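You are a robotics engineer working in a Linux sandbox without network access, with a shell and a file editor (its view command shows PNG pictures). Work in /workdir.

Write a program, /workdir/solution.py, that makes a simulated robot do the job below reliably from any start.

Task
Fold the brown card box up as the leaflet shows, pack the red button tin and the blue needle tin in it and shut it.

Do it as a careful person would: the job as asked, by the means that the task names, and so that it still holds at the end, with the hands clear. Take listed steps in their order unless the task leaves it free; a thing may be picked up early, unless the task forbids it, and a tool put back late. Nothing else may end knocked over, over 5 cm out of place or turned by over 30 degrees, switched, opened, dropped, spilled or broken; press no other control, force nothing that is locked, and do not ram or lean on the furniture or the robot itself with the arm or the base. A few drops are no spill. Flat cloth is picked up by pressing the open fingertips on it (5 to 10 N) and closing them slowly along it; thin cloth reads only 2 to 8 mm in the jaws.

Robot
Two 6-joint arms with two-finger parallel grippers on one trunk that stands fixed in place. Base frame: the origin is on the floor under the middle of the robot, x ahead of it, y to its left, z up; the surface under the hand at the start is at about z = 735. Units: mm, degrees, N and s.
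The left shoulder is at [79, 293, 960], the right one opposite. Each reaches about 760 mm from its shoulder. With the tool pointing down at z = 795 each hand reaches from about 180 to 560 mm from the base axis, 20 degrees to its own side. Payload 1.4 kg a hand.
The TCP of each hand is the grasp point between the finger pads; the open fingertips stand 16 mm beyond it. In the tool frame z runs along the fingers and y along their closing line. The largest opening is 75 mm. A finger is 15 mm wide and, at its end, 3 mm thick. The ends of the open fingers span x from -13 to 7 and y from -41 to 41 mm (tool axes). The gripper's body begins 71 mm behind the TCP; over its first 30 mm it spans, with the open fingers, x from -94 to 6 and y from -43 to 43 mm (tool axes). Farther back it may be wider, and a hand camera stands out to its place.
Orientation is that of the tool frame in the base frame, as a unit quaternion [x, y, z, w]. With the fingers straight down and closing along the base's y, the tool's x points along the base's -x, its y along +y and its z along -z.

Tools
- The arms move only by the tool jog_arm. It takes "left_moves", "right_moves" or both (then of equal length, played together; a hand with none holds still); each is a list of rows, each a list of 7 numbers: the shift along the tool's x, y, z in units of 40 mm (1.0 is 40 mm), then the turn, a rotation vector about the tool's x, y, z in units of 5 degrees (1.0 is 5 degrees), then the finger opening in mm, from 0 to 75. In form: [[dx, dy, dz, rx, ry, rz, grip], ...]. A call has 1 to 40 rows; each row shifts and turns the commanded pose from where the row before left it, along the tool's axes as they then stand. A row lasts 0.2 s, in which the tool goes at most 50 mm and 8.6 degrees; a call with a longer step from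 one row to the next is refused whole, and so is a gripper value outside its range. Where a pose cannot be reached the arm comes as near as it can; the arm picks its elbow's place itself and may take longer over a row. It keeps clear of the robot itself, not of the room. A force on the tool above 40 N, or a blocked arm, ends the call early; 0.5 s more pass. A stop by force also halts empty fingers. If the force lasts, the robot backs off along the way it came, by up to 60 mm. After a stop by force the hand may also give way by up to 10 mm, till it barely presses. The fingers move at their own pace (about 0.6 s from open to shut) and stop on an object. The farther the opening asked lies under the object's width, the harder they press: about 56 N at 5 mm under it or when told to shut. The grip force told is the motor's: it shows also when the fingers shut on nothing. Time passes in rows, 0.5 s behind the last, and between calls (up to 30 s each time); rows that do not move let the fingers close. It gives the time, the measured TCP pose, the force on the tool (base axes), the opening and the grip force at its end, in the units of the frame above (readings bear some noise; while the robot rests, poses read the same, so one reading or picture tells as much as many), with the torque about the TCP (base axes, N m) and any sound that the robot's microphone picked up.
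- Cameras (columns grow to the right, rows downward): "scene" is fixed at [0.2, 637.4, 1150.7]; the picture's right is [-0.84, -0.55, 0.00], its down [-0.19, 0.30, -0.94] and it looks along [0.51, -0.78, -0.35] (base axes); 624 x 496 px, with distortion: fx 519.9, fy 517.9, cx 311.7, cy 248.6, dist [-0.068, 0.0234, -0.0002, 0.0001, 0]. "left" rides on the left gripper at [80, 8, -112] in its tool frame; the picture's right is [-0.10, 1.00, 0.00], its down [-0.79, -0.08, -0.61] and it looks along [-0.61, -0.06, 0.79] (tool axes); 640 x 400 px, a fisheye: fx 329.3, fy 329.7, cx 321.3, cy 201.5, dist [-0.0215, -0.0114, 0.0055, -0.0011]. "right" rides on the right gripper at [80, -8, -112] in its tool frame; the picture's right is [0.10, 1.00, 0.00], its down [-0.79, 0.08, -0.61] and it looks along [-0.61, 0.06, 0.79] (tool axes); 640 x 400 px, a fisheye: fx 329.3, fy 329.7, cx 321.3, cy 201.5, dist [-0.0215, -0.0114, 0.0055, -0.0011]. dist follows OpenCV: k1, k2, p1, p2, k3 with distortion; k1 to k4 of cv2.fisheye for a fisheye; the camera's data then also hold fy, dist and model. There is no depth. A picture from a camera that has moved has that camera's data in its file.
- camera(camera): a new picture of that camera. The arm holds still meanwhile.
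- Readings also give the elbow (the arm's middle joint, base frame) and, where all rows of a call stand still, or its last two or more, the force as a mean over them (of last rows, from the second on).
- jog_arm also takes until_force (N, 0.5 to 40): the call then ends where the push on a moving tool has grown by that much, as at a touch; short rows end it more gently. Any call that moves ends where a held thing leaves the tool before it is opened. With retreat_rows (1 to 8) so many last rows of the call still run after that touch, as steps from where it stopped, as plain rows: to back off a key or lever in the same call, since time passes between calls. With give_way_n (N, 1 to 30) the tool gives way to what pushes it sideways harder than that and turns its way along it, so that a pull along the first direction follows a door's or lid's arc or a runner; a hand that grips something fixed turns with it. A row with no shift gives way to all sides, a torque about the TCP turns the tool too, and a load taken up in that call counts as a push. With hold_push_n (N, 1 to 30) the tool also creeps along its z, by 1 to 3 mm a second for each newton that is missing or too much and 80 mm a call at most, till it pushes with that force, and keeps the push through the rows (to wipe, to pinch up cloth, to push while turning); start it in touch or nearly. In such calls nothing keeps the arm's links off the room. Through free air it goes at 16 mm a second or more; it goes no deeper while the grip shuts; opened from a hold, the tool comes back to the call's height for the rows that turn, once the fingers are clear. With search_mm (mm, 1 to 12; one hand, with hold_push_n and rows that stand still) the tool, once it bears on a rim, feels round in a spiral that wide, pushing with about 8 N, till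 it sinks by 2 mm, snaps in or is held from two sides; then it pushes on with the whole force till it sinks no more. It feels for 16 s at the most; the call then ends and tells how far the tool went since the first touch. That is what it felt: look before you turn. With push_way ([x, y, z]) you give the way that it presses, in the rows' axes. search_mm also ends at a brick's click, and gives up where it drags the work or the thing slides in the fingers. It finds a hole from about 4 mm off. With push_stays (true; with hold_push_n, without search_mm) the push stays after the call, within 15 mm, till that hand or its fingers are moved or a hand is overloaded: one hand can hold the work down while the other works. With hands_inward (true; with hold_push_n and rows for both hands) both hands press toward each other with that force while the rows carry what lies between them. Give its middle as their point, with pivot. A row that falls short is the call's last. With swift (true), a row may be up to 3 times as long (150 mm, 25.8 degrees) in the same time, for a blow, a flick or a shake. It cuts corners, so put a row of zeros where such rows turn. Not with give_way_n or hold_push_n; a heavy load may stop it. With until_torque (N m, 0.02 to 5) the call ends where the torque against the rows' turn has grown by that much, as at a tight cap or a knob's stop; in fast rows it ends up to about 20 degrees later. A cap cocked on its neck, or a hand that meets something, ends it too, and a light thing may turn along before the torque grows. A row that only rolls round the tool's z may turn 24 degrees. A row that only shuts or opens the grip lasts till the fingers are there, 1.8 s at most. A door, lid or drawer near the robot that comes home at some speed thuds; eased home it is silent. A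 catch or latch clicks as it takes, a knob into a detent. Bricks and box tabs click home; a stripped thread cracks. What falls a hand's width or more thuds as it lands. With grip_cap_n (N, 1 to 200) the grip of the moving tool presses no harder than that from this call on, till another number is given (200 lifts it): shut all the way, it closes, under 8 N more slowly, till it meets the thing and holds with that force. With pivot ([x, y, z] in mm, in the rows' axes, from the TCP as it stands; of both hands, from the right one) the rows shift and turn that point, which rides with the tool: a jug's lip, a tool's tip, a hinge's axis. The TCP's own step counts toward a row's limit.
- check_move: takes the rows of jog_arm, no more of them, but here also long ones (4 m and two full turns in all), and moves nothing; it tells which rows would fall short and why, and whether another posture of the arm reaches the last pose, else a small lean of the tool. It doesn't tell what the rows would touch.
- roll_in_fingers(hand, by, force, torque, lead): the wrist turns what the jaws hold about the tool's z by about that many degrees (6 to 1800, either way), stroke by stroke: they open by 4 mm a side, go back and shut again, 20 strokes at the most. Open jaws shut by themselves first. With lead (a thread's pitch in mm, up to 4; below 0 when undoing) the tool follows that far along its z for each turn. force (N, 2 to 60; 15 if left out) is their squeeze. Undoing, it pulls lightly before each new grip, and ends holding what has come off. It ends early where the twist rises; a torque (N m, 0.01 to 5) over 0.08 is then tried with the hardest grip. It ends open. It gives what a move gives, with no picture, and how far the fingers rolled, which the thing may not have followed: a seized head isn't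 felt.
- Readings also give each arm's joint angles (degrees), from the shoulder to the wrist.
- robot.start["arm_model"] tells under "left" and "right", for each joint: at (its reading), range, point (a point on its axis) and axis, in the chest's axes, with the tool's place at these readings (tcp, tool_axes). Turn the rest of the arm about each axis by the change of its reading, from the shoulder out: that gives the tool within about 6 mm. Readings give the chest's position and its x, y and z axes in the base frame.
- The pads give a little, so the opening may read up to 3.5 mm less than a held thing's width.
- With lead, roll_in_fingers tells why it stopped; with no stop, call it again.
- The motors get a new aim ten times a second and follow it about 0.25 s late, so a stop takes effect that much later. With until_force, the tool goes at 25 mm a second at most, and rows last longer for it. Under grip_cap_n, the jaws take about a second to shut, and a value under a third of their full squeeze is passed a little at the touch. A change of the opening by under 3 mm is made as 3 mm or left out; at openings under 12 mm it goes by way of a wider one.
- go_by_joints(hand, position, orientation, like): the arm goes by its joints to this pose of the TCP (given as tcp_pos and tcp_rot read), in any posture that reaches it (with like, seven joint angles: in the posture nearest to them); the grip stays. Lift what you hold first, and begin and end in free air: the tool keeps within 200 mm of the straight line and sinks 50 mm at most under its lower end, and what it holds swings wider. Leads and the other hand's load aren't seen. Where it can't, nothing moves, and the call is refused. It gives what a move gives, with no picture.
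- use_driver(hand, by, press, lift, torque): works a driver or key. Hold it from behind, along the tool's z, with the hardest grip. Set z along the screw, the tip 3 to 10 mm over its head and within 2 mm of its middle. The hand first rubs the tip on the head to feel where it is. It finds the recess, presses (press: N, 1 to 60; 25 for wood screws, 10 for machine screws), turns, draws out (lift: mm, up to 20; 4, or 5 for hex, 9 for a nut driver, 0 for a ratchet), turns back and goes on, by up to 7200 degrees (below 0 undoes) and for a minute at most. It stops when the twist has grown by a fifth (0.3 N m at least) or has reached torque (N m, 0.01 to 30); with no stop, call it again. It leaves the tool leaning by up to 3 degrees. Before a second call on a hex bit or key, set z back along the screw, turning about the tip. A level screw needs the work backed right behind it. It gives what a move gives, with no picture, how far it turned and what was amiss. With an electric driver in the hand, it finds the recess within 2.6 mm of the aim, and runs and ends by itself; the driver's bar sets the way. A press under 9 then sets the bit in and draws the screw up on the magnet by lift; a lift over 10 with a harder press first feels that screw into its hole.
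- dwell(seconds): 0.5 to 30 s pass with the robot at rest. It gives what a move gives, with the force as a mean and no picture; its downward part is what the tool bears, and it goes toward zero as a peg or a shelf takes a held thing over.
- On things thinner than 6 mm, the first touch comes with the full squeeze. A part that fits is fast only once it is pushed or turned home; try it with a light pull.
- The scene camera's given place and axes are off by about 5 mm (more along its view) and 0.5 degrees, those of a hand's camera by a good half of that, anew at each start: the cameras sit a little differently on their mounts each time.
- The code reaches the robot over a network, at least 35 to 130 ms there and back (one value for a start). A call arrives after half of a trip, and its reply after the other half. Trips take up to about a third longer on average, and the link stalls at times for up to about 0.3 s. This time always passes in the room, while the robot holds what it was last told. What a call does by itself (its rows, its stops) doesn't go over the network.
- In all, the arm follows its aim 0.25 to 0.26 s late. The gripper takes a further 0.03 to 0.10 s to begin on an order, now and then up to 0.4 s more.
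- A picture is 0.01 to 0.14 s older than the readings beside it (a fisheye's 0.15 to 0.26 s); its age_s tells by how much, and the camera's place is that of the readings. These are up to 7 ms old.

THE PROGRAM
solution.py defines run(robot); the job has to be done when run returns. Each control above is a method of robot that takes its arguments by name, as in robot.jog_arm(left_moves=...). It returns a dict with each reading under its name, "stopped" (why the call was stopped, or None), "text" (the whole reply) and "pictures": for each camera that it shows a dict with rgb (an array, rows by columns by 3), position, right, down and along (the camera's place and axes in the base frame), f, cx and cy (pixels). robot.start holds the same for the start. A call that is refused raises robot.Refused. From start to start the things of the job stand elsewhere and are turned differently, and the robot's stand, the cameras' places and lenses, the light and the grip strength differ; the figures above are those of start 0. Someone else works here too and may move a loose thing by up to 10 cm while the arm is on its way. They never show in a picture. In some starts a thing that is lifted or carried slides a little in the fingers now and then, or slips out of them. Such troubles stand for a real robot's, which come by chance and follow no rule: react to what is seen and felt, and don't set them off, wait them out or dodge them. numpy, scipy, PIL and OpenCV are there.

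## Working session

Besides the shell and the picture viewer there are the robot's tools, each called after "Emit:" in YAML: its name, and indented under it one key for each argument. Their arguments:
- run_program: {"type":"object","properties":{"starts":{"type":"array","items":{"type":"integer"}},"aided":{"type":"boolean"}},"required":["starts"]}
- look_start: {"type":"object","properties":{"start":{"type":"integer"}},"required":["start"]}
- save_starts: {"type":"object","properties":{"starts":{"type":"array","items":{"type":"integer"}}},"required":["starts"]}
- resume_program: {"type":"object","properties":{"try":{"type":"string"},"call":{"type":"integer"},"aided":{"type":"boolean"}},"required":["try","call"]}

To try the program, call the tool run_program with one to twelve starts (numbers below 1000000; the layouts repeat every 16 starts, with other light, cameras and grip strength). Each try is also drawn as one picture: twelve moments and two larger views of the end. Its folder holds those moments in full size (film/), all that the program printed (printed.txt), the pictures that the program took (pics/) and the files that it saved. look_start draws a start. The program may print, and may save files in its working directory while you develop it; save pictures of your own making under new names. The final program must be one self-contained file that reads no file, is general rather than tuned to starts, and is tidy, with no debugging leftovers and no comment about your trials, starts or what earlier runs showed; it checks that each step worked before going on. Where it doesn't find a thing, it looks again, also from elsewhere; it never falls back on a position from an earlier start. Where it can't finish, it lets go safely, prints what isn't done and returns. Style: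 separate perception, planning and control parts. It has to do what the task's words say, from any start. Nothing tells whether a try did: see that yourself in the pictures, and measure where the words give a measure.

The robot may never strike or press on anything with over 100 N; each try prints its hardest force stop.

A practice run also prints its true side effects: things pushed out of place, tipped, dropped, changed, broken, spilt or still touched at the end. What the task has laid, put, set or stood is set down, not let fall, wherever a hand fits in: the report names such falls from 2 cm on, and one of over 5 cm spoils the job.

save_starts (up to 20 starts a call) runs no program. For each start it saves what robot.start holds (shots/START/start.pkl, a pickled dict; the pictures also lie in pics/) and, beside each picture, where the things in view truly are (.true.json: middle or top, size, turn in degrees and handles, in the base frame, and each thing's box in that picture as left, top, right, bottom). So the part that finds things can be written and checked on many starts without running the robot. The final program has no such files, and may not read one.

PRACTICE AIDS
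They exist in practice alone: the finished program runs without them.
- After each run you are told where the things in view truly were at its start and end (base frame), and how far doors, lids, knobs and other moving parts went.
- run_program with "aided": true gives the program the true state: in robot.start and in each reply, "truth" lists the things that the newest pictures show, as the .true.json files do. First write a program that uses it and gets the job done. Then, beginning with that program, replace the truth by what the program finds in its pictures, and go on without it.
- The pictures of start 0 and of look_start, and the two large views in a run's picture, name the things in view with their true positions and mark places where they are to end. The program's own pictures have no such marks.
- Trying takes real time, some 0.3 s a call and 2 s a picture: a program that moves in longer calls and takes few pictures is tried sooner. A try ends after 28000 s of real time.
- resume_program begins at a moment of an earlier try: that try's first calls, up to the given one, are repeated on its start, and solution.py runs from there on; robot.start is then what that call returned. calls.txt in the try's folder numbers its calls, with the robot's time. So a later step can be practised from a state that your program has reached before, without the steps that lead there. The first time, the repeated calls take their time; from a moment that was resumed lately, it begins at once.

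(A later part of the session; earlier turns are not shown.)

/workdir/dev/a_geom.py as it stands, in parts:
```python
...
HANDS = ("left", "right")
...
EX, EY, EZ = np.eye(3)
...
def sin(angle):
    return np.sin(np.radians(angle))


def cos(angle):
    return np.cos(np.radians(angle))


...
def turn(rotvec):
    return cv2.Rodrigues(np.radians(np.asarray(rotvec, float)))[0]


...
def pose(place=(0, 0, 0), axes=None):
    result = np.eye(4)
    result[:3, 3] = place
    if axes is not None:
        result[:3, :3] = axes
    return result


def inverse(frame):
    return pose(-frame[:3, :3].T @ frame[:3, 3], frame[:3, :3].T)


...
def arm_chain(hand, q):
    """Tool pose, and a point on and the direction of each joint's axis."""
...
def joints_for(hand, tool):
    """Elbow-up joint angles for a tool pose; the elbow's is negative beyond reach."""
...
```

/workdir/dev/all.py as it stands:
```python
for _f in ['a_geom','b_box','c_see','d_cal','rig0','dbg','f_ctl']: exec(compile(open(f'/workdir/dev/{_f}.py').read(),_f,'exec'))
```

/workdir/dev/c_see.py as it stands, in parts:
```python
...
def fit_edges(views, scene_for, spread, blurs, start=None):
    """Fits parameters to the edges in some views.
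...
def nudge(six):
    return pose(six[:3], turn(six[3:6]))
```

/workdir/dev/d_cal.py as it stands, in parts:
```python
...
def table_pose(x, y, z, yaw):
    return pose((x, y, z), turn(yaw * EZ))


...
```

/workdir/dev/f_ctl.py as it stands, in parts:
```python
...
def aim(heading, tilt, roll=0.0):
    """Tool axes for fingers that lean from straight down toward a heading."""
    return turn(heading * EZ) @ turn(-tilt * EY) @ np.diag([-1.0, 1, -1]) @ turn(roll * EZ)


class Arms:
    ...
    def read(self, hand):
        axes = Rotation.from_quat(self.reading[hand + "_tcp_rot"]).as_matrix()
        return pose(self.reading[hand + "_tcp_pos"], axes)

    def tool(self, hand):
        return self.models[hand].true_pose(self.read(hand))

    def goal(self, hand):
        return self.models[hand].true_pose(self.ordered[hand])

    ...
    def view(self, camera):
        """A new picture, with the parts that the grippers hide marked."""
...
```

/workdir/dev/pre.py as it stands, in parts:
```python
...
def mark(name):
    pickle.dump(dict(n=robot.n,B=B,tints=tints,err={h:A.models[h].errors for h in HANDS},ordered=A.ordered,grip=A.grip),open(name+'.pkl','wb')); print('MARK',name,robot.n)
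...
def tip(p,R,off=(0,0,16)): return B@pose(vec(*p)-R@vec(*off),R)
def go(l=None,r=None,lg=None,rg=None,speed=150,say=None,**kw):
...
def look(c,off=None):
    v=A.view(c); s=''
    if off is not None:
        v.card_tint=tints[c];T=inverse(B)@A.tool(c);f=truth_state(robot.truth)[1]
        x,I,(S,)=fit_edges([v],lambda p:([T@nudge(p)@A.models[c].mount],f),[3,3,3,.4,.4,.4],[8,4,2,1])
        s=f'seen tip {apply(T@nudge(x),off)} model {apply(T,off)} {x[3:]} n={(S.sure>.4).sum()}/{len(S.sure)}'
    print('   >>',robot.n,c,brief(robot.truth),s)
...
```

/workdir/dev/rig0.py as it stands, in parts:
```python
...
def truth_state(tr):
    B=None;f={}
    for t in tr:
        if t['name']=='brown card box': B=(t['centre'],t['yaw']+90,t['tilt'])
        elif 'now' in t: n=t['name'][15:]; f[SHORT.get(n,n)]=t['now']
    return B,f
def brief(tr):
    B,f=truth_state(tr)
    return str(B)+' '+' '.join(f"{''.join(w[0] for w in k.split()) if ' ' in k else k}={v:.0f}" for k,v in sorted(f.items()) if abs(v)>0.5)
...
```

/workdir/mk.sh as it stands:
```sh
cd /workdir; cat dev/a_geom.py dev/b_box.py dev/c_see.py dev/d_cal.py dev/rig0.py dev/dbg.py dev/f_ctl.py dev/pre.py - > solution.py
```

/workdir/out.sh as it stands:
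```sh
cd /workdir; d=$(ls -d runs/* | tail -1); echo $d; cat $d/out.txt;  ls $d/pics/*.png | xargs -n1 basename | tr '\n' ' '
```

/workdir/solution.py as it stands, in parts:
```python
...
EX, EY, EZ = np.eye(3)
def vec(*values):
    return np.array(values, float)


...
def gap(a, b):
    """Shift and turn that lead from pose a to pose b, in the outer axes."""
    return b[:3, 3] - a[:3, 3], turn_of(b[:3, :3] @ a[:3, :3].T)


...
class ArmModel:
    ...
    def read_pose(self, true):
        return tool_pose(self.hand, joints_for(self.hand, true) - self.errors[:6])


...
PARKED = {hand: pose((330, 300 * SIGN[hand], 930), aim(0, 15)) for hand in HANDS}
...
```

Emit:
resume_program:
  try: "007_start1"
  call: 20
  aided: true

```text
start 1: the program ran to its end; ended at 101 s after 27 calls; force stops 0; side effects: kit box is still touched; picture: runs/010_start1/film.png
truly, at the start (base frame, mm): brown card box middle [425.0, -14.0, 736.0], turned -98.0 degrees; red button tin middle [391.0, 259.0, 744.0], turned -91.0 degrees; brown card box inside top [427.0, -14.0, 738.0], turned -98.0 degrees; blue needle tin middle [417.0, -256.0, 744.0], turned -70.0 degrees; small orange t-shirt middle [601.0, 568.0, 766.0], its own corners (two of the hem, then the upper outer ends) [[569.0, 557.0, 744.0], [595.0, 550.0, 736.0], [659.0, 482.0, 736.0], [574.0, 668.0, 737.0]], the middle of its top edge [645.0, 585.0, 737.0], 21% lying open; brown card box left front ear middle [337.0, 100.0, 736.0], turned to -0.0 degrees (shut 90.0, open 0.0); brown card box right front ear middle [310.0, -101.0, 736.0], turned to -0.0 degrees (shut 90.0, open 0.0); small folded t-shirt middle [408.0, 827.0, 766.0], turned -89.0 degrees
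truly, at the end (base frame, mm): brown card box middle [445.0, -19.0, 736.0], turned -88.0 degrees; red button tin middle [391.0, 259.0, 744.0], turned -91.0 degrees; brown card box inside top [447.0, -19.0, 738.0], turned -88.0 degrees; blue needle tin middle [417.0, -256.0, 744.0], turned -70.0 degrees; brown card box left side middle [442.0, 82.0, 737.0], turned to 0.0 degrees (shut 90.0, open 0.0); brown card box right front ear middle [347.0, -123.0, 743.0], turned to 12.7 degrees (shut 90.0, open 0.0); brown card box wall top middle [316.0, -23.0, 737.0], turned to -0.0 degrees (shut 90.0, open 0.0); brown card box inner wall middle [288.0, -24.0, 737.0], turned to 0.0 degrees (shut 90.0, open 0.0); brown card box front wall middle [344.0, -22.0, 737.0], turned to 0.0 degrees (shut 90.0, open 0.0); brown card box left front ear middle [339.0, 79.0, 737.0], turned to 0.0 degrees (shut 90.0, open 0.0); brown card box left back ear middle [542.0, 85.0, 737.0], turned to 0.0 degrees (shut 90.0, open 0.0); brown card box back wall middle [546.0, -16.0, 736.0], turned to 0.0 degrees (shut 90.0, open 0.0); brown card box right side middle [448.0, -120.0, 737.0], turned to 0.4 degrees (shut 90.0, open 0.0); brown card box right back ear middle [549.0, -117.0, 737.0], turned to 0.0 degrees (shut 90.0, open 0.0); brown card box lid middle [642.0, -13.0, 736.0], turned to -0.0 degrees (shut 90.0, open 0.0); brown card box left lid wing middle [642.0, 78.0, 737.0], turned to 0.0 degrees (shut 90.0, open 0.0)
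truly, parts that move: brown card box left front ear turns from 90 (shut) to 0 (open) degrees: -0 at the start, -0 to -0 on the way, 0 at the end; brown card box right front ear turns from 90 (shut) to 0 (open) degrees: -0 at the start, -0 to 32.9 on the way, 12.7 at the end; brown card box right side turns from 90 (shut) to 0 (open) degrees: -0 at the start, -0 to 0.4 on the way, 0.4 at the end; brown card box front wall turns from 90 (shut) to 0 (open) degrees: -0 at the start, -0 to -0 on the way, 0 at the end; brown card box wall top turns from 90 (shut) to 0 (open) degrees: -0 at the start, -0 to -0 on the way, -0 at the end; brown card box right back ear turns from 90 (shut) to 0 (open) degrees: 0 at the start, 0 to 0 on the way, 0 at the end; brown card box inner wall turns from 90 (shut) to 0 (open) degrees: 0 at the start, 0 to 0 on the way, 0 at the end; brown card box back wall turns from 90 (shut) to 0 (open) degrees: -0 at the start, -0 to -0 on the way, 0 at the end
```

```bash
sh /workdir/out.sh
```

```text
runs/010_start1
l 23 tip [34.5 51.2 -1.4] err [-2.  -0.7  5.3] F [-6.4  4.3 13.1] w 0.0  
r 23 tip [-136.7 -101.7    5.5] err [-0.7 -1.7  0.5] F [-1.  -2.6  1.5] w 74.9  
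r 25 tip [-137.1 -101.5   -1.4] err [-1.1 -1.5  3.1] F [-3.  -6.1 26.4] w 74.9  
r 26 tip [-137.2 -101.2   -0.7] err [-1.2 -1.2  1.3] F [-1.9 -3.2 16.4] w 74.9  
r 27 tip [-134.9 -102.6   -1.4] err [-12.9  -2.6   0.6] F [-7.6 -6.3 20.6] w 74.9  
r 28 tip [-109.2 -100.3   35.2] err [-1.  -0.3 -0.7] F [-1.9 -0.2 -1.4] w 74.9  rfe=1
r 30 tip [-137.9 -101.    -1.6] err [-1.9 -1.   2.9] F [-2.8 -5.5 23. ] w 74.9  rfe=1
r 31 tip [-137.5 -100.9   -0.4] err [-1.5 -0.9  1.6] F [-1.2 -2.6 10.8] w 74.9  rfe=1
r 32 tip [-135.1 -102.5   -1.9] err [-21.1  -2.5   0.1] F [-8.9 -6.1 19.9] w 74.9  rfe=1
r 33 tip [-110.6 -106.6   31.6] err [-10.4  -6.6  -4.3] F [-1.1  0.9 -2.2] w 74.9  rfe=33
MARK up 33
   >> 34 right ([432.0, -18.0, 736.0], -5.0, 0) rfe=33 seen tip [-123.3  -96.9   31. ] model [-110.6 -106.6   31.6] [0.8 0.7 2.1] n=227/233
r 35 tip [-141.7 -102.1   18.9] err [-1.7 -2.1 -1.1] F [ 2.3  2.3 -1.7] w 74.9  rfe=11
r 36 tip [-107.  -106.6   15.8] err [-12.   -6.6  -4.2] F [-3.4 -2.4 -0.2] w 74.9  rfe=20
r 37 tip [-136.7 -102.4   13.6] err [-1.7 -2.4 -1.4] F [ 1.7  1.6 -2.5] w 74.9  rfe=13
r 38 tip [ -92.3 -107.1   17. ] err [-12.3  -7.1  -3. ] F [-4.5 -1.4  0.4] w 74.9  rfe=21
r 39 tip [-136.8 -102.6   13.5] err [-1.8 -2.6 -1.5] F [ 1.9  2.  -1.8] w 74.9  rfe=13
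r 40 tip [-70.8 -99.6  19.8] err [-0.8  0.4 -0.2] F [-2.3 -1.2  1.3] w 74.9  rfe=13
r 41 tip [-136.7 -101.7   13. ] err [-1.7 -1.7 -2. ] F [ 2.8  2.6 -2.1] w 74.9  rfe=13
r 42 tip [ -60.5 -100.    19.3] err [-0.5  0.  -0.7] F [-0.9 -1.6 -0.7] w 74.9  rfe=13
r 43 tip [-136.9 -102.1   12.3] err [-1.9 -2.1 -2.7] F [ 2.5  1.4 -2.9] w 74.9  rfe=13
r 44 tip [ -45.7 -100.4   19.4] err [-0.7 -0.4 -0.6] F [-2.7 -2.3  0.3] w 74.9  rfe=13
r 45 tip [-137.5 -102.1   12.5] err [-2.5 -2.1 -2.5] F [ 3.   1.2 -2. ] w 74.9  rfe=13
   >> 47 scene ([445.0, -19.0, 736.0], 2.0, 0) rfe=13 
026_right.png 043_right.png 061_scene.png 
```

```bash
cd /workdir; cat > dev/t7.py <<'E'
exec(open('dev/all.py').read())
import sys
np.set_printoptions(precision=2)
D=[];Tq=[]
for f in sys.argv[1:]:
  for od,r in pickle.load(open(f,'rb')):
    for h in HANDS:
        T=pose(r[h+'_tcp_pos'],Rotation.from_quat(r[h+'_tcp_rot']).as_matrix());q=np.delete(r[h+'_joint angles'],2)
        _,P,Ax=arm_chain(h,q)
        tau=(np.cross(T[:3,3]-P,r[h+'_force'])/1000*Ax).sum(1)+Ax@r[h+'_torque']
        D.append(q-joints_for(h,od[h]));Tq.append(tau)
D=np.array(D);Tq=np.array(Tq)
for k in (4,9,11,13,15,19,21,23,25,27,29): print(D[k],Tq[k])
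print((Tq*D).sum(0)/(D*D).sum(0)*57.3,(Tq*Tq).sum(0)/(D*Tq).sum(0)*57.3)
E
python3 dev/t7.py runs/010_start1/moves.pkl
```

```text
[-0.08 -0.7  -0.37  1.51 -0.64  0.38] [-0.48 -4.09 -0.25  1.05 -0.47  0.26]
[ 0.12 -1.06  0.24  0.88  0.19  0.03] [-0.36 -5.63 -1.86 -0.06  0.02  0.02]
[ 0.12 -0.49  0.32  0.23  0.19  0.03] [-0.06 -3.48 -1.25 -0.03 -0.11  0.03]
[-0.04 -0.76  0.65  1.77 -2.1   1.3 ] [ 0.63 -3.59  0.55  1.07 -0.69  0.36]
[ 0.02 -0.21  0.53 -0.56 -0.18  0.21] [ 0.34  0.6   0.89  0.39 -0.15  0.13]
[ 0.12 -1.06  0.24  0.88 -0.11 -0.07] [-0.17 -4.88 -1.53 -0.02 -0.1  -0.06]
[ 0.02 -0.59  0.32  0.23 -0.11 -0.17] [-0.1  -2.26 -0.7   0.02 -0.07 -0.02]
[ 0.13 -0.91  0.79  2.77 -3.5   1.92] [ 0.95 -3.21  1.11  1.43 -0.96  0.5 ]
[ 0.    0.01  0.8   1.22 -0.62  0.46] [ 0.47  0.77  0.65  0.28 -0.31  0.11]
[ 0.02  0.03  0.22  0.17 -0.05 -0.39] [-0.04  0.01 -0.91 -0.5   0.02 -0.12]
[ 0.05 -0.04  0.84  1.34 -0.87  0.52] [ 0.22  0.82  1.82  0.98 -0.17  0.19]
[ 78.2  287.84  93.49  22.16  18.44  18.03] [1792.74  354.66  235.49   44.76   23.78   22.05]
```

```bash
cd /workdir; cat >> dev/pre.py <<'E'
def relook(c):
    global B
    v=A.view(c); v.card_tint=tints[c]; f=truth_state(robot.truth)[1]
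    x,I,(S,)=fit_edges([v],lambda p:([inverse(B@table_pose(*p[:4]))@A.tool(c)@nudge(np.r_[0,0,0,p[4:]])@A.models[c].mount],f),[15,15,2,8,.3,.3,.3],[20,14,8,4,2,1])
    B=B@table_pose(x[0],x[1],0,x[3]); print('   relook',robot.n,x[:4],f'n={(S.sure>.4).sum()}/{len(S.sure)}',brief(robot.truth)); return x[2]
E
sh mk.sh <<'E'
RESUME='010_start1/up'
def main():
    RL=aim(-80,35); RR=turn(-15*EY)@aim(90,25); o=(6.5,38,16)
    go(pose((0,0,-4))@A.goal('left'),say=o)
    relook('right')
    go(r=[tip((-73-45*cos(a),-100,-2+55*sin(a)),RR,o) for a in (40,50,60)],say=o,speed=30)
    go(r=tip((-125,-100,35),RR,o),speed=50,say=o)
    for x in (-85,-70,-55,-40,-25):
        go(r=tip((x,-100,30),RR,o),speed=50,say=o)
        go(r=tip((-125,-100,30),RR,o),speed=50,say=o)
    robot.dwell(seconds=30)
    look('scene');relook('right')
    go(r=[tip((-30,-100,30),RR,o),tip((-30,-100,8),RR,o)],speed=50,say=o)
    go(r=[tip((-30,-100,30),RR,o),tip((-125,-100,30),RR,o)],speed=50,say=o)
    robot.dwell(seconds=30)
    relook('right')
E
```

```text
(no output)
```

Emit:
resume_program:
  try: "010_start1"
  call: 33
  aided: true

```text
start 1: the program ran to its end; ended at 138 s after 21 calls; force stops 0; side effects: kit box is still touched; picture: runs/011_start1/film.png
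truly, at the start (base frame, mm): brown card box middle [425.0, -14.0, 736.0], turned -98.0 degrees; red button tin middle [391.0, 259.0, 744.0], turned -91.0 degrees; brown card box inside top [427.0, -14.0, 738.0], turned -98.0 degrees; blue needle tin middle [417.0, -256.0, 744.0], turned -70.0 degrees; small orange t-shirt middle [601.0, 568.0, 766.0], its own corners (two of the hem, then the upper outer ends) [[569.0, 557.0, 744.0], [595.0, 550.0, 736.0], [659.0, 482.0, 736.0], [574.0, 668.0, 737.0]], the middle of its top edge [645.0, 585.0, 737.0], 21% lying open; brown card box left front ear middle [337.0, 100.0, 736.0], turned to -0.0 degrees (shut 90.0, open 0.0); brown card box right front ear middle [310.0, -101.0, 736.0], turned to -0.0 degrees (shut 90.0, open 0.0); small folded t-shirt middle [408.0, 827.0, 766.0], turned -89.0 degrees
truly, at the end (base frame, mm): brown card box middle [434.0, -21.0, 736.0], turned -94.0 degrees; red button tin middle [391.0, 259.0, 744.0], turned -91.0 degrees; brown card box inside top [436.0, -21.0, 738.0], turned -94.0 degrees; blue needle tin middle [417.0, -256.0, 744.0], turned -70.0 degrees; brown card box right front ear middle [327.0, -114.0, 749.0], turned to 25.5 degrees (shut 90.0, open 0.0); brown card box left side middle [442.0, 80.0, 737.0], turned to 0.0 degrees (shut 90.0, open 0.0); brown card box right side middle [427.0, -122.0, 737.0], turned to 0.3 degrees (shut 90.0, open 0.0); brown card box front wall middle [333.0, -14.0, 737.0], turned to 0.0 degrees (shut 90.0, open 0.0); brown card box left front ear middle [340.0, 87.0, 737.0], turned to 0.0 degrees (shut 90.0, open 0.0); brown card box left back ear middle [542.0, 72.0, 737.0], turned to 0.0 degrees (shut 90.0, open 0.0); brown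 card box back wall middle [535.0, -29.0, 736.0], turned to 0.0 degrees (shut 90.0, open 0.0); brown card box wall top middle [305.0, -12.0, 737.0], turned to -0.0 degrees (shut 90.0, open 0.0); brown card box inner wall middle [278.0, -10.0, 737.0], turned to -0.0 degrees (shut 90.0, open 0.0); brown card box right back ear middle [527.0, -129.0, 737.0], turned to 0.0 degrees (shut 90.0, open 0.0); brown card box lid middle [631.0, -36.0, 737.0], turned to -0.0 degrees (shut 90.0, open 0.0); brown card box left lid wing middle [641.0, 54.0, 737.0], turned to 0.0 degrees (shut 90.0, open 0.0)
truly, parts that move: brown card box left front ear turns from 90 (shut) to 0 (open) degrees: -0 at the start, -0 to -0 on the way, 0 at the end; brown card box right front ear turns from 90 (shut) to 0 (open) degrees: -0 at the start, -0 to 58.2 on the way, 25.5 at the end; brown card box right side turns from 90 (shut) to 0 (open) degrees: -0 at the start, -0 to 0.4 on the way, 0.3 at the end; brown card box front wall turns from 90 (shut) to 0 (open) degrees: -0 at the start, -0 to -0 on the way, 0 at the end; brown card box wall top turns from 90 (shut) to 0 (open) degrees: -0 at the start, -0 to -0 on the way, -0 at the end; brown card box right back ear turns from 90 (shut) to 0 (open) degrees: 0 at the start, 0 to 0 on the way, 0 at the end; brown card box inner wall turns from 90 (shut) to 0 (open) degrees: 0 at the start, 0 to 0 on the way, -0 at the end; brown card box back wall turns from 90 (shut) to 0 (open) degrees: -0 at the start, -0 to -0 on the way, 0 at the end
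```

```bash
sh /workdir/out.sh
```

```text
runs/011_start1
l 34 tip [39.1 47.9 -1.6] err [ 2.6 -4.   9.1] F [-5.9  5.4 17.7] w 0.0  rfe=33
   relook 35 [ 8.7 -5.   0.7  2.6] n=230/234 ([432.0, -18.0, 736.0], -5.0, 0) rfe=33
r 36 tip [-100.6 -101.5   43.3] err [-5.1 -1.5 -2.3] F [-1.6 -0.9 -2. ] w 74.9  rfe=58
r 37 tip [-127.4 -102.4   33.3] err [-2.4 -2.4 -1.7] F [ 3.3  1.1 -0.4] w 74.9  rfe=26
r 38 tip [ -85.8 -100.4   29.8] err [-0.8 -0.4 -0.2] F [-3.1 -0.9  0.6] w 74.9  rfe=26
r 39 tip [-127.1 -102.1   28.2] err [-2.1 -2.1 -1.8] F [ 2.3  2.  -0.8] w 74.9  rfe=26
r 40 tip [ -70.6 -100.4   29.5] err [-0.6 -0.4 -0.5] F [-2.  -1.6  0.5] w 74.9  rfe=26
r 41 tip [-126.7 -102.    29.4] err [-1.7 -2.  -0.6] F [ 2.1  0.9 -2. ] w 74.9  rfe=26
r 42 tip [ -55.3 -101.3   31.6] err [-0.3 -1.3  1.6] F [-3.  -1.9  1.2] w 74.9  rfe=26
r 43 tip [-127.6 -101.7   29.3] err [-2.6 -1.7 -0.7] F [ 2.2  1.7 -2.5] w 74.9  rfe=26
r 44 tip [ -40.7 -100.8   30.5] err [-0.7 -0.8  0.5] F [-3.4 -0.5  1. ] w 74.9  rfe=26
r 45 tip [-126.9 -102.3   29. ] err [-1.9 -2.3 -1. ] F [ 2.6  1.8 -1.7] w 74.9  rfe=26
r 46 tip [-25.4 -99.8  30.4] err [-0.4  0.2  0.4] F [-3.2 -2.1  1.2] w 74.9  rfe=26
r 47 tip [-126.9 -102.2   29. ] err [-1.9 -2.2 -1. ] F [ 2.2  1.1 -1.3] w 74.9  rfe=26
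   >> 49 scene ([434.0, -21.0, 736.0], -4.0, 0) rfe=26 
   relook 50 [-0.1 -1.3  0.5  1.1] n=231/235 ([434.0, -21.0, 736.0], -4.0, 0) rfe=26
r 51 tip [ -31.7 -101.8    8.7] err [-1.7 -1.8  0.7] F [-0.2  0.5  1.9] w 74.9  rfe=26
r 52 tip [-127.1 -101.8   28.4] err [-2.1 -1.8 -1.6] F [ 2.5  2.2 -1.7] w 74.9  rfe=26
   relook 54 [ 0.4 -0.4  0.5 -0.1] n=230/235 ([434.0, -21.0, 736.0], -4.0, 0) rfe=26
045_right.png 064_scene.png 065_right.png 071_right.png 
```

```bash
cd /workdir; sh mk.sh <<'E'
RESUME='010_start1/up'
def main():
    RL=aim(-80,35); RR=turn(-15*EY)@aim(90,25); o=(6.5,38,16)
    go(pose((0,0,-4))@A.goal('left'))
    relook('right')
    P=lambda a,r: tip((-73-r*cos(a),-100,r*sin(a)),RR,o)
    go(r=[tip((-73-45*cos(a),-100,-2+55*sin(a)),RR,o) for a in (40,50,60)],speed=30)
    a0=60
    for top in (90,115,140,160,178):
        go(r=[P(a,40) for a in np.linspace(a0,top,6)],speed=50,say=o)
        a0=top*.4
        go(r=[P(a,40) for a in np.linspace(top,a0,6)],speed=50,say=o)
    look('scene');look('right')
    go(r=[P(a,40) for a in np.linspace(a0,top,6)],speed=50,say=o)
    robot.dwell(seconds=10)
    go(r=[P(a,40) for a in np.linspace(top,a0,6)],speed=50,say=o)
    mark('ear')
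E
```

```text
(no output)
```

Emit:
resume_program:
  try: "010_start1"
  call: 33
  aided: true

```text
start 1: the program ran to its end; ended at 89 s after 18 calls; force stops 0; side effects: kit box is still touched; picture: runs/012_start1/film.png
truly, at the start (base frame, mm): brown card box middle [425.0, -14.0, 736.0], turned -98.0 degrees; red button tin middle [391.0, 259.0, 744.0], turned -91.0 degrees; brown card box inside top [427.0, -14.0, 738.0], turned -98.0 degrees; blue needle tin middle [417.0, -256.0, 744.0], turned -70.0 degrees; small orange t-shirt middle [601.0, 568.0, 766.0], its own corners (two of the hem, then the upper outer ends) [[569.0, 557.0, 744.0], [595.0, 550.0, 736.0], [659.0, 482.0, 736.0], [574.0, 668.0, 737.0]], the middle of its top edge [645.0, 585.0, 737.0], 21% lying open; brown card box left front ear middle [337.0, 100.0, 736.0], turned to -0.0 degrees (shut 90.0, open 0.0); brown card box right front ear middle [310.0, -101.0, 736.0], turned to -0.0 degrees (shut 90.0, open 0.0); small folded t-shirt middle [408.0, 827.0, 766.0], turned -89.0 degrees
truly, at the end (base frame, mm): brown card box middle [434.0, -20.0, 736.0], turned -94.0 degrees; red button tin middle [391.0, 259.0, 744.0], turned -91.0 degrees; brown card box inside top [436.0, -20.0, 738.0], turned -94.0 degrees; blue needle tin middle [417.0, -256.0, 744.0], turned -70.0 degrees; brown card box right front ear middle [361.0, -116.0, 765.0], turned to 103.6 degrees (shut 90.0, open 0.0); brown card box left side middle [441.0, 81.0, 737.0], turned to 0.0 degrees (shut 90.0, open 0.0); brown card box right side middle [427.0, -121.0, 736.0], turned to -0.0 degrees (shut 90.0, open 0.0); brown card box front wall middle [333.0, -13.0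, 737.0], turned to 0.0 degrees (shut 90.0, open 0.0); brown card box left front ear middle [339.0, 88.0, 737.0], turned to 0.0 degrees (shut 90.0, open 0.0); brown card box left back ear middle [542.0, 74.0, 737.0], turned to 0.0 degrees (shut 90.0, open 0.0); brown card box back wall middle [535.0, -27.0, 736.0], turned to 0.0 degrees (shut 90.0, open 0.0); brown card box wall top middle [305.0, -11.0, 737.0], turned to -0.0 degrees (shut 90.0, open 0.0); brown card box inner wall middle [278.0, -9.0, 737.0], turned to -0.0 degrees (shut 90.0, open 0.0); brown card box right back ear middle [528.0, -128.0, 737.0], turned to 0.0 degrees (shut 90.0, open 0.0); brown card box lid middle [631.0, -34.0, 737.0], turned to -0.0 degrees (shut 90.0, open 0.0); brown card box left lid wing middle [640.0, 56.0, 737.0], turned to 0.0 degrees (shut 90.0, open 0.0)
truly, parts that move: brown card box left front ear turns from 90 (shut) to 0 (open) degrees: -0 at the start, -0 to -0 on the way, 0 at the end; brown card box right front ear turns from 90 (shut) to 0 (open) degrees: -0 at the start, -0 to 172 on the way, 103.6 at the end; brown card box left side turns from 90 (shut) to 0 (open) degrees: 0 at the start, 0 to 0 on the way, 0 at the end; brown card box right side turns from 90 (shut) to 0 (open) degrees: 0.4 at the start, -0 to 0.4 on the way, -0 at the end; brown card box front wall turns from 90 (shut) to 0 (open) degrees: 0 at the start, 0 to 0 on the way, 0 at the end; brown card box left back ear turns from 90 (shut) to 0 (open) degrees: 0 at the start, 0 to 0 on the way, 0 at the end; brown card box back wall turns from 90 (shut) to 0 (open) degrees: 0 at the start, 0 to 0 on the way, 0 at the end; brown card box wall top turns from 90 (shut) to 0 (open) degrees: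 -0 at the start, -0 to -0 on the way, -0 at the end
```

```bash
sh /workdir/out.sh
```

```text
runs/012_start1
   relook 35 [ 8.7 -5.   0.7  2.6] n=230/234 ([432.0, -18.0, 736.0], -5.0, 0) rfe=33
r 37 tip [ -77.4 -101.3   39.6] err [-4.4 -1.3 -0.4] F [-3.1 -1.8  1.2] w 74.9  rfe=81
r 38 tip [-107.4 -101.7   23.8] err [-2.  -1.7  0.3] F [0.6 0.3 1.2] w 74.9  rfe=48
r 39 tip [ -60.4 -101.    35.1] err [-4.3 -1.  -1.2] F [-5.  -1.1  1.8] w 74.9  rfe=106
r 40 tip [-103.1 -101.2   28.2] err [-2.3 -1.2 -0.5] F [ 3.   0.3 -0.5] w 74.9  rfe=53
r 41 tip [ -46.5 -101.    25.9] err [-4.1 -1.   0.2] F [-3.9 -1.1  1.4] w 74.9  rfe=132
r 42 tip [ -97.8 -102.4   32.6] err [-2.4 -2.4 -0.5] F [ 2.9  0.8 -1.9] w 74.9  rfe=67
r 43 tip [ -37.9 -101.    15. ] err [-2.5 -1.   1.3] F [-3.6 -1.   1.7] w 74.9  rfe=154
r 44 tip [ -93.3 -102.6   35.7] err [-2.8 -2.6 -0.2] F [ 3.2  1.4 -0.5] w 74.9  rfe=79
r 45 tip [ -35.2 -101.4    4.2] err [-2.2 -1.4  2.8] F [-4.4 -3.3  9. ] w 74.9  rfe=172
r 46 tip [ -88.7 -101.7   37.3] err [-2.8 -1.7 -0.6] F [ 3.4  1.6 -1.5] w 74.9  rfe=90
   >> 47 scene ([434.0, -20.0, 736.0], -4.0, 0) rfe=90 
   >> 48 right ([434.0, -20.0, 736.0], -4.0, 0) rfe=90 
r 49 tip [ -35.1 -101.6    4.4] err [-2.1 -1.6  3. ] F [-3.5 -1.7  7.5] w 74.9  rfe=172
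r 51 tip [ -87.7 -102.3   37.9] err [-1.8 -2.3  0.1] F [ 2.7  1.  -0.7] w 74.9  rfe=104
MARK ear 51
046_right.png 063_scene.png 064_right.png 
```

```bash
cd /workdir; sh mk.sh <<'E'
RESUME='010_start1/up'
def main():
    RL=aim(-80,35); RR=turn(-15*EY)@aim(90,25); o=(6.5,38,16)
    go(pose((0,0,-4))@A.goal('left'))
    relook('right')
    P=lambda a,r: tip((-73-r*cos(a),-100,r*sin(a)),RR,o)
    go(r=[tip((-73-45*cos(a),-100,-2+55*sin(a)),RR,o) for a in (40,50,60)],speed=30)
    a0=60
    F=lambda: truth_state(robot.truth)[1]['right front ear']
    for top,t in ((120,0),(120,0),(120,0),(120,5),(120,10),(120,20),(120,30),(120,60),(150,0),(150,10),(150,30),(178,0),(178,10),(178,30)):
        t0=time.time()
        go(r=[P(a,40) for a in np.linspace(a0,top,6)],speed=60)
        for k in range(0,t,30): robot.dwell(seconds=min(t,30))
        m=F();a0=top*.4
        go(r=[P(a,40) for a in np.linspace(top,a0,6)],speed=60)
        print(top,t,m,F(),A.reading['clock'],round(time.time()-t0,1))
    for k in range(3): robot.dwell(seconds=30); print(F())
    relook('right')
    mark('ear')
E
```

```text
(no output)
```

Emit:
resume_program:
  try: "010_start1"
  call: 33
  aided: true

```text
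start 1: the program ran to its end; ended at 412 s after 45 calls; force stops 0; side effects: kit box is still touched; picture: runs/013_start1/film.png
truly, at the start (base frame, mm): brown card box middle [425.0, -14.0, 736.0], turned -98.0 degrees; red button tin middle [391.0, 259.0, 744.0], turned -91.0 degrees; brown card box inside top [427.0, -14.0, 738.0], turned -98.0 degrees; blue needle tin middle [417.0, -256.0, 744.0], turned -70.0 degrees; small orange t-shirt middle [601.0, 568.0, 766.0], its own corners (two of the hem, then the upper outer ends) [[569.0, 557.0, 744.0], [595.0, 550.0, 736.0], [659.0, 482.0, 736.0], [574.0, 668.0, 737.0]], the middle of its top edge [645.0, 585.0, 737.0], 21% lying open; brown card box left front ear middle [337.0, 100.0, 736.0], turned to -0.0 degrees (shut 90.0, open 0.0); brown card box right front ear middle [310.0, -101.0, 736.0], turned to -0.0 degrees (shut 90.0, open 0.0); small folded t-shirt middle [408.0, 827.0, 766.0], turned -89.0 degrees
truly, at the end (base frame, mm): brown card box middle [435.0, -23.0, 736.0], turned -95.0 degrees; red button tin middle [391.0, 259.0, 744.0], turned -91.0 degrees; brown card box inside top [437.0, -23.0, 738.0], turned -95.0 degrees; blue needle tin middle [417.0, -256.0, 744.0], turned -70.0 degrees; brown card box right front ear middle [361.0, -118.0, 765.0], turned to 103.8 degrees (shut 90.0, open 0.0); brown card box left side middle [444.0, 78.0, 737.0], turned to 0.0 degrees (shut 90.0, open 0.0); brown card box right side middle [427.0, -124.0, 736.0], turned to -0.0 degrees (shut 90.0, open 0.0); brown card box front wall middle [334.0, -15.0, 737.0], turned to 0.0 degrees (shut 90.0, open 0.0); brown card box left front ear middle [342.0, 86.0, 737.0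], turned to -0.0 degrees (shut 90.0, open 0.0); brown card box left back ear middle [544.0, 69.0, 737.0], turned to 0.0 degrees (shut 90.0, open 0.0); brown card box back wall middle [536.0, -32.0, 736.0], turned to 0.0 degrees (shut 90.0, open 0.0); brown card box wall top middle [307.0, -12.0, 737.0], turned to -0.0 degrees (shut 90.0, open 0.0); brown card box inner wall middle [279.0, -10.0, 737.0], turned to 0.0 degrees (shut 90.0, open 0.0); brown card box right back ear middle [527.0, -132.0, 737.0], turned to 0.0 degrees (shut 90.0, open 0.0); brown card box lid middle [632.0, -40.0, 736.0], turned to -0.0 degrees (shut 90.0, open 0.0); brown card box left lid wing middle [643.0, 50.0, 737.0], turned to 0.0 degrees (shut 90.0, open 0.0)
truly, parts that move: brown card box left front ear turns from 90 (shut) to 0 (open) degrees: -0 at the start, -0 to -0 on the way, -0 at the end; brown card box right front ear turns from 90 (shut) to 0 (open) degrees: -0 at the start, -0 to 172 on the way, 103.8 at the end; brown card box left side turns from 90 (shut) to 0 (open) degrees: 0 at the start, 0 to 0 on the way, 0 at the end; brown card box right side turns from 90 (shut) to 0 (open) degrees: 0.4 at the start, 0 to 0.4 on the way, -0 at the end; brown card box front wall turns from 90 (shut) to 0 (open) degrees: 0 at the start, 0 to 0 on the way, 0 at the end; brown card box left back ear turns from 90 (shut) to 0 (open) degrees: 0 at the start, 0 to 0 on the way, 0 at the end; brown card box back wall turns from 90 (shut) to 0 (open) degrees: 0 at the start, 0 to 0 on the way, 0 at the end; brown card box wall top turns from 90 (shut) to 0 (open) degrees: -0 at the start, -0 to -0 on the way, -0 at the end
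```

```bash
sh /workdir/out.sh
```

```text
runs/013_start1
   relook 35 [ 8.7 -5.   0.7  2.6] n=230/234 ([432.0, -18.0, 736.0], -5.0, 0) rfe=33
120 0 114.3 56.9 51.7 6.3
120 0 114.2 59.6 55.2 5.6
120 0 115.6 61.8 58.7 5.6
120 5 116.4 67.7 67.8 13.8
120 10 115.1 67.7 81.9 20.9
120 20 115.7 67.9 106.0 34.3
120 30 114.7 67.9 140.1 49.8
120 60 112.7 67.9 204.7 94.8
150 0 143.5 74.8 210.2 8.8
150 10 143.8 85.6 226.3 22.8
150 30 145.5 86.9 262.4 48.5
178 0 172.0 93.6 268.0 9.1
178 10 172.0 103.6 284.1 24.2
178 30 172.0 103.9 320.1 49.7
103.8
103.8
103.8
   relook 78 [ 1.8 -2.9  0.2  0.4] n=204/242 ([435.0, -23.0, 736.0], -5.0, 0) rfe=104
MARK ear 78
046_right.png 105_right.png 
```

```bash
cd /workdir
sh mk.sh <<'E'
RESUME='007_start1/cal'
def main():
    for h in HANDS:
        T=A.models[h].read_pose(PARKED[h])
        A.reading=robot.go_by_joints(hand=h,position=T[:3,3].tolist(),orientation=Rotation.from_matrix(T[:3,:3]).as_quat().tolist()); A.ordered[h]=T
        print(*gap(T,A.read(h)),A.reading['clock'])
    print(robot.check_move(left_moves=[[0,0,0,0,0,0,75]])['text'])
    print(robot.check_move(left_moves=[[1,0,0,0,0,0,75]]*6)['text'])
    rng=np.random.default_rng(0)
    for Rs,x in (((aim(-40,15),aim(0,40)),-60),((aim(-70,45),aim(70,25,60)),150)):
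        W=lambda k,d: tip(vec(x,(150,-150)[k],0)+d,Rs[k],(6.5,0,16))
        go(W(0,80*EZ),W(1,80*EZ),0,0)
        go(W(0,5*EZ),W(1,5*EZ))
        go(W(0,-8*EZ),W(1,-8*EZ),speed=25,say=(6.5,0,16))
        for i in range(14):
            d=[vec(*rng.uniform(-8,8,2),rng.uniform(-10,-6)) for k in (0,1)]
            go(W(0,d[0]),W(1,d[1]),speed=60)
        go(W(0,60*EZ),W(1,60*EZ))
E
```

```text
(no output)
```

Emit:
resume_program:
  try: "007_start1"
  call: 20
  aided: true

```text
start 1: the program ran to its end; ended at 65 s after 40 calls; force stops 10, the hardest at 58 N; side effects: none; picture: runs/014_start1/film.png
truly, at the start (base frame, mm): brown card box middle [425.0, -14.0, 736.0], turned -98.0 degrees; red button tin middle [391.0, 259.0, 744.0], turned -91.0 degrees; brown card box inside top [427.0, -14.0, 738.0], turned -98.0 degrees; blue needle tin middle [417.0, -256.0, 744.0], turned -70.0 degrees; small orange t-shirt middle [601.0, 568.0, 766.0], its own corners (two of the hem, then the upper outer ends) [[569.0, 557.0, 744.0], [595.0, 550.0, 736.0], [659.0, 482.0, 736.0], [574.0, 668.0, 737.0]], the middle of its top edge [645.0, 585.0, 737.0], 21% lying open; brown card box left front ear middle [337.0, 100.0, 736.0], turned to -0.0 degrees (shut 90.0, open 0.0); brown card box right front ear middle [310.0, -101.0, 736.0], turned to -0.0 degrees (shut 90.0, open 0.0); small folded t-shirt middle [408.0, 827.0, 766.0], turned -89.0 degrees
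truly, at the end (base frame, mm): brown card box middle [425.0, -14.0, 736.0], turned -98.0 degrees; red button tin middle [391.0, 259.0, 744.0], turned -91.0 degrees; brown card box inside top [427.0, -14.0, 738.0], turned -98.0 degrees; blue needle tin middle [417.0, -256.0, 744.0], turned -70.0 degrees; brown card box left back ear middle [538.0, 73.0, 736.0], turned to 0.0 degrees (shut 90.0, open 0.0); brown card box right back ear middle [512.0, -128.0, 736.0], turned to 0.0 degrees (shut 90.0, open 0.0); brown card box left lid wing middle [636.0, 49.0, 736.0], turned to 0.0 degrees (shut 90.0, open 0.0); brown card box right lid wing middle [612.0, -131.0, 736.0], turned to 0.0 degrees (shut 90.0, open 0.0); brown card box left side middle [439.0, 86.0, 736.0], turned to -0.0 degrees (shut 90.0, open 0.0); brown card box right side middle [412.0, -114.0, 736.0], turned to -0.0 degrees (shut 90.0, open 0.0); brown card box back wall middle [526.0, -28.0, 736.0], turned to -0.0 degrees (shut 90.0, open 0.0); brown card box lid middle [621.0, -40.0, 736.0], turned to 0.0 degrees (shut 90.0, open 0.0); brown card box lid flap middle [711.0, -52.0, 736.0], turned to 0.0 degrees (shut 90.0, open 0.0); brown card box left front ear middle [337.0, 100.0, 736.0], turned to -0.0 degrees (shut 90.0, open 0.0); brown card box right front ear middle [310.0, -101.0, 736.0], turned to -0.0 degrees (shut 90.0, open 0.0); brown card box front wall middle [325.0, -1.0, 736.0], turned to -0.0 degrees (shut 90.0, open 0.0)
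truly, parts that move: brown card box left front ear turns from 90 (shut) to 0 (open) degrees: -0 at the start, -0 to -0 on the way, -0 at the end; brown card box right front ear turns from 90 (shut) to 0 (open) degrees: -0 at the start, -0 to -0 on the way, -0 at the end; brown card box right side turns from 90 (shut) to 0 (open) degrees: -0 at the start, -0 to -0 on the way, -0 at the end; brown card box front wall turns from 90 (shut) to 0 (open) degrees: -0 at the start, -0 to -0 on the way, -0 at the end; brown card box wall top turns from 90 (shut) to 0 (open) degrees: -0 at the start, -0 to -0 on the way, -0 at the end; brown card box right back ear turns from 90 (shut) to 0 (open) degrees: 0 at the start, 0 to 0 on the way, 0 at the end; brown card box inner wall turns from 90 (shut) to 0 (open) degrees: 0 at the start, 0 to 0 on the way, 0 at the end; brown card box back wall turns from 90 (shut) to 0 (open) degrees: -0 at the start, -0 to -0 on the way, -0 at the end
```

```bash
sh /workdir/out.sh; cd /workdir; cat > dev/t7.py <<'E'
exec(open('dev/all.py').read())
import sys
np.set_printoptions(precision=2)
for h in HANDS:
  D=[];Tq=[];X=[];Wr=[]
  for f in sys.argv[1:]:
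    for od,r in pickle.load(open(f,'rb')):
        T=pose(r[h+'_tcp_pos'],Rotation.from_quat(r[h+'_tcp_rot']).as_matrix());q=np.delete(r[h+'_joint angles'],2)
        _,P,Ax=arm_chain(h,q)
        tau=(np.cross(T[:3,3]-P,r[h+'_force'])/1000*Ax).sum(1)+Ax@r[h+'_torque']
        D.append(q-joints_for(h,od[h]));Tq.append(tau)
  D=np.array(D);Tq=np.array(Tq)
  C=np.linalg.lstsq(np.c_[Tq,np.ones(len(Tq))],D,rcond=None)[0];print(C.T,(np.c_[Tq,np.ones(len(Tq))]@C-D).std(0),D.std(0))
  print([ (round(57.3/(p:=np.polyfit(Tq[:,j],D[:,j],1))[0]),round(float(p[1]),2),round(float((np.polyval(p,Tq[:,j])-D[:,j]).std()),2)) for j in range(6)])
E
python3 dev/t7.py runs/014_start1/moves.pkl
```

```text
runs/014_start1
[0.9 0.4 0. ] [ 0.4 -0.4 -0.3] 26.9
[ 0.8  0.3 -1.3] [-0.1 -0.2  0.3] 28.1
every row is in reach
left hand would fall short: row 3, 4, 5, 6 (row 3: the arm would meet the robot's body; short by 29.0 mm and 0.0 degrees; no clear posture reaches the last pose from here)
   !! 27 ['stops so far: 1, the hardest at 43 N', 'stopped in row 3 (right hand): the force on the tool passed its limit at 43 N (the readings are from after the stop); the commanded pose is now the measured one']
l 27 tip [-60.3 149.9  -2.8] err [0. 0. 0.] F [-0.6  0.1  1. ] w 0.0  
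r 27 tip [ -59.8 -151.8   -1.3] err [0. 0. 0.] F [-5.8 -0.9 12.5] w 0.0  
   !! 28 ['stops so far: 1, the hardest at 43 N']
   !! 29 ['stops so far: 2, the hardest at 58 N', 'stopped in row 2 (right hand): the force on the tool passed its limit at 58 N (the readings are from after the stop); the commanded pose is now the measured one']
   !! 30 ['stops so far: 2, the hardest at 58 N']
   !! 31 ['stops so far: 2, the hardest at 58 N']
   !! 32 ['stops so far: 3, the hardest at 58 N', 'stopped in row 2 (right hand): the force on the tool passed its limit at 46 N (the readings are from after the stop); the commanded pose is now the measured one']
   !! 33 ['stops so far: 4, the hardest at 58 N', 'stopped in row 1 (right hand): the force on the tool passed its limit at 57 N (the readings are from after the stop); the commanded pose is now the measured one']
   !! 34 ['stops so far: 5, the hardest at 58 N', 'stopped in row 1 (right hand): the force on the tool passed its limit at 48 N (the readings are from after the stop); the commanded pose is now the measured one']
   !! 35 ['stops so far: 6, the hardest at 58 N', 'stopped in row 1 (right hand): the force on the tool passed its limit at 57 N (the readings are from after the stop); the commanded pose is now the measured one']
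   !! 36 ['stops so far: 7, the hardest at 58 N', 'stopped in row 2 (right hand): the force on the tool passed its limit at 43 N (the readings are from after the stop); the commanded pose is now the measured one']
   !! 37 ['stops so far: 8, the hardest at 58 N', 'stopped in row 1 (right hand): the force on the tool passed its limit at 51 N (the readings are from after the stop); the commanded pose is now the measured one']
   !! 38 ['stops so far: 9, the hardest at 58 N', 'stopped in row 1 (right hand): the force on the tool passed its limit at 48 N (the readings are from after the stop); the commanded pose is now the measured one']
   !! 39 ['stops so far: 9, the hardest at 58 N']
   !! 40 ['stops so far: 9, the hardest at 58 N']
   !! 41 ['stops so far: 10, the hardest at 58 N', 'stopped in row 1 (right hand): the force on the tool passed its limit at 44 N (the readings are from after the stop); the commanded pose is now the measured one']
   !! 42 ['stops so far: 10, the hardest at 58 N']
   !! 43 ['stops so far: 10, the hardest at 58 N']
   !! 44 ['stops so far: 10, the hardest at 58 N']
   !! 45 ['stops so far: 10, the hardest at 58 N']
l 45 tip [149.9 148.4  -3.9] err [-0.1 -1.6  4.1] F [-7.6  0.8  6.5] w 0.0  
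r 45 tip [ 150.3 -150.1   -5.3] err [ 0.3 -0.1  2.7] F [-4.6 -2.2  6. ] w 0.0  
   !! 46 ['stops so far: 10, the hardest at 58 N']
   !! 47 ['stops so far: 10, the hardest at 58 N']
   !! 48 ['stops so far: 10, the hardest at 58 N']
   !! 49 ['stops so far: 10, the hardest at 58 N']
   !! 50 ['stops so far: 10, the hardest at 58 N']
   !! 51 ['stops so far: 10, the hardest at 58 N']
   !! 52 ['stops so far: 10, the hardest at 58 N']
   !! 53 ['stops so far: 10, the hardest at 58 N']
   !! 54 ['stops so far: 10, the hardest at 58 N']
   !! 55 ['stops so far: 10, the hardest at 58 N']
   !! 56 ['stops so far: 10, the hardest at 58 N']
   !! 57 ['stops so far: 10, the hardest at 58 N']
   !! 58 ['stops so far: 10, the hardest at 58 N']
   !! 59 ['stops so far: 10, the hardest at 58 N']
   !! 60 ['stops so far: 10, the hardest at 58 N']
026_right.png [[ 0.19 -0.19  0.38 -0.58  0.15  0.86 -0.  ]
 [-0.    0.12 -0.02 -0.15 -0.2  -0.18  0.13]
 [-0.03  0.09  0.01  0.02  0.42  0.48  0.05]
 [-0.36  0.24 -0.97  2.03 -0.63 -1.92 -0.37]
 [ 0.18  0.34 -0.64  1.02  3.3   1.95 -0.07]
 [ 0.04 -0.4   0.73 -1.2  -0.02  3.26 -0.05]] [0.07 0.14 0.23 0.52 0.35 0.23] [0.15 0.29 0.3  1.08 0.79 0.33]
[(477, 0.0, 0.12), (643, 0.08, 0.24), (643, -0.11, 0.26), (86, 0.26, 0.77), (51, -0.36, 0.7), (81, 0.13, 0.29)]
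[[ 0.26  0.01 -0.14  0.19  0.44  0.57 -0.19]
 [ 0.05  0.1  -0.05 -0.14 -0.26 -0.46  0.09]
 [-0.09  0.03  0.23 -0.29 -0.47 -1.4   0.09]
 [ 0.38 -0.01 -0.86  1.38  0.25  0.86 -0.48]
 [ 0.08 -0.17  0.4  -0.09  1.66 -1.75 -0.36]
 [ 0.11  0.02 -0.13  0.09 -0.52  2.42  0.06]] [0.06 0.14 0.15 0.53 0.36 0.24] [0.22 0.22 0.23 0.68 1.04 0.53]
[(348, -0.14, 0.1), (945, 0.03, 0.19), (619, 0.0, 0.18), (257, 0.05, 0.65), (23, -0.04, 0.69), (16, 0.15, 0.26)]
```

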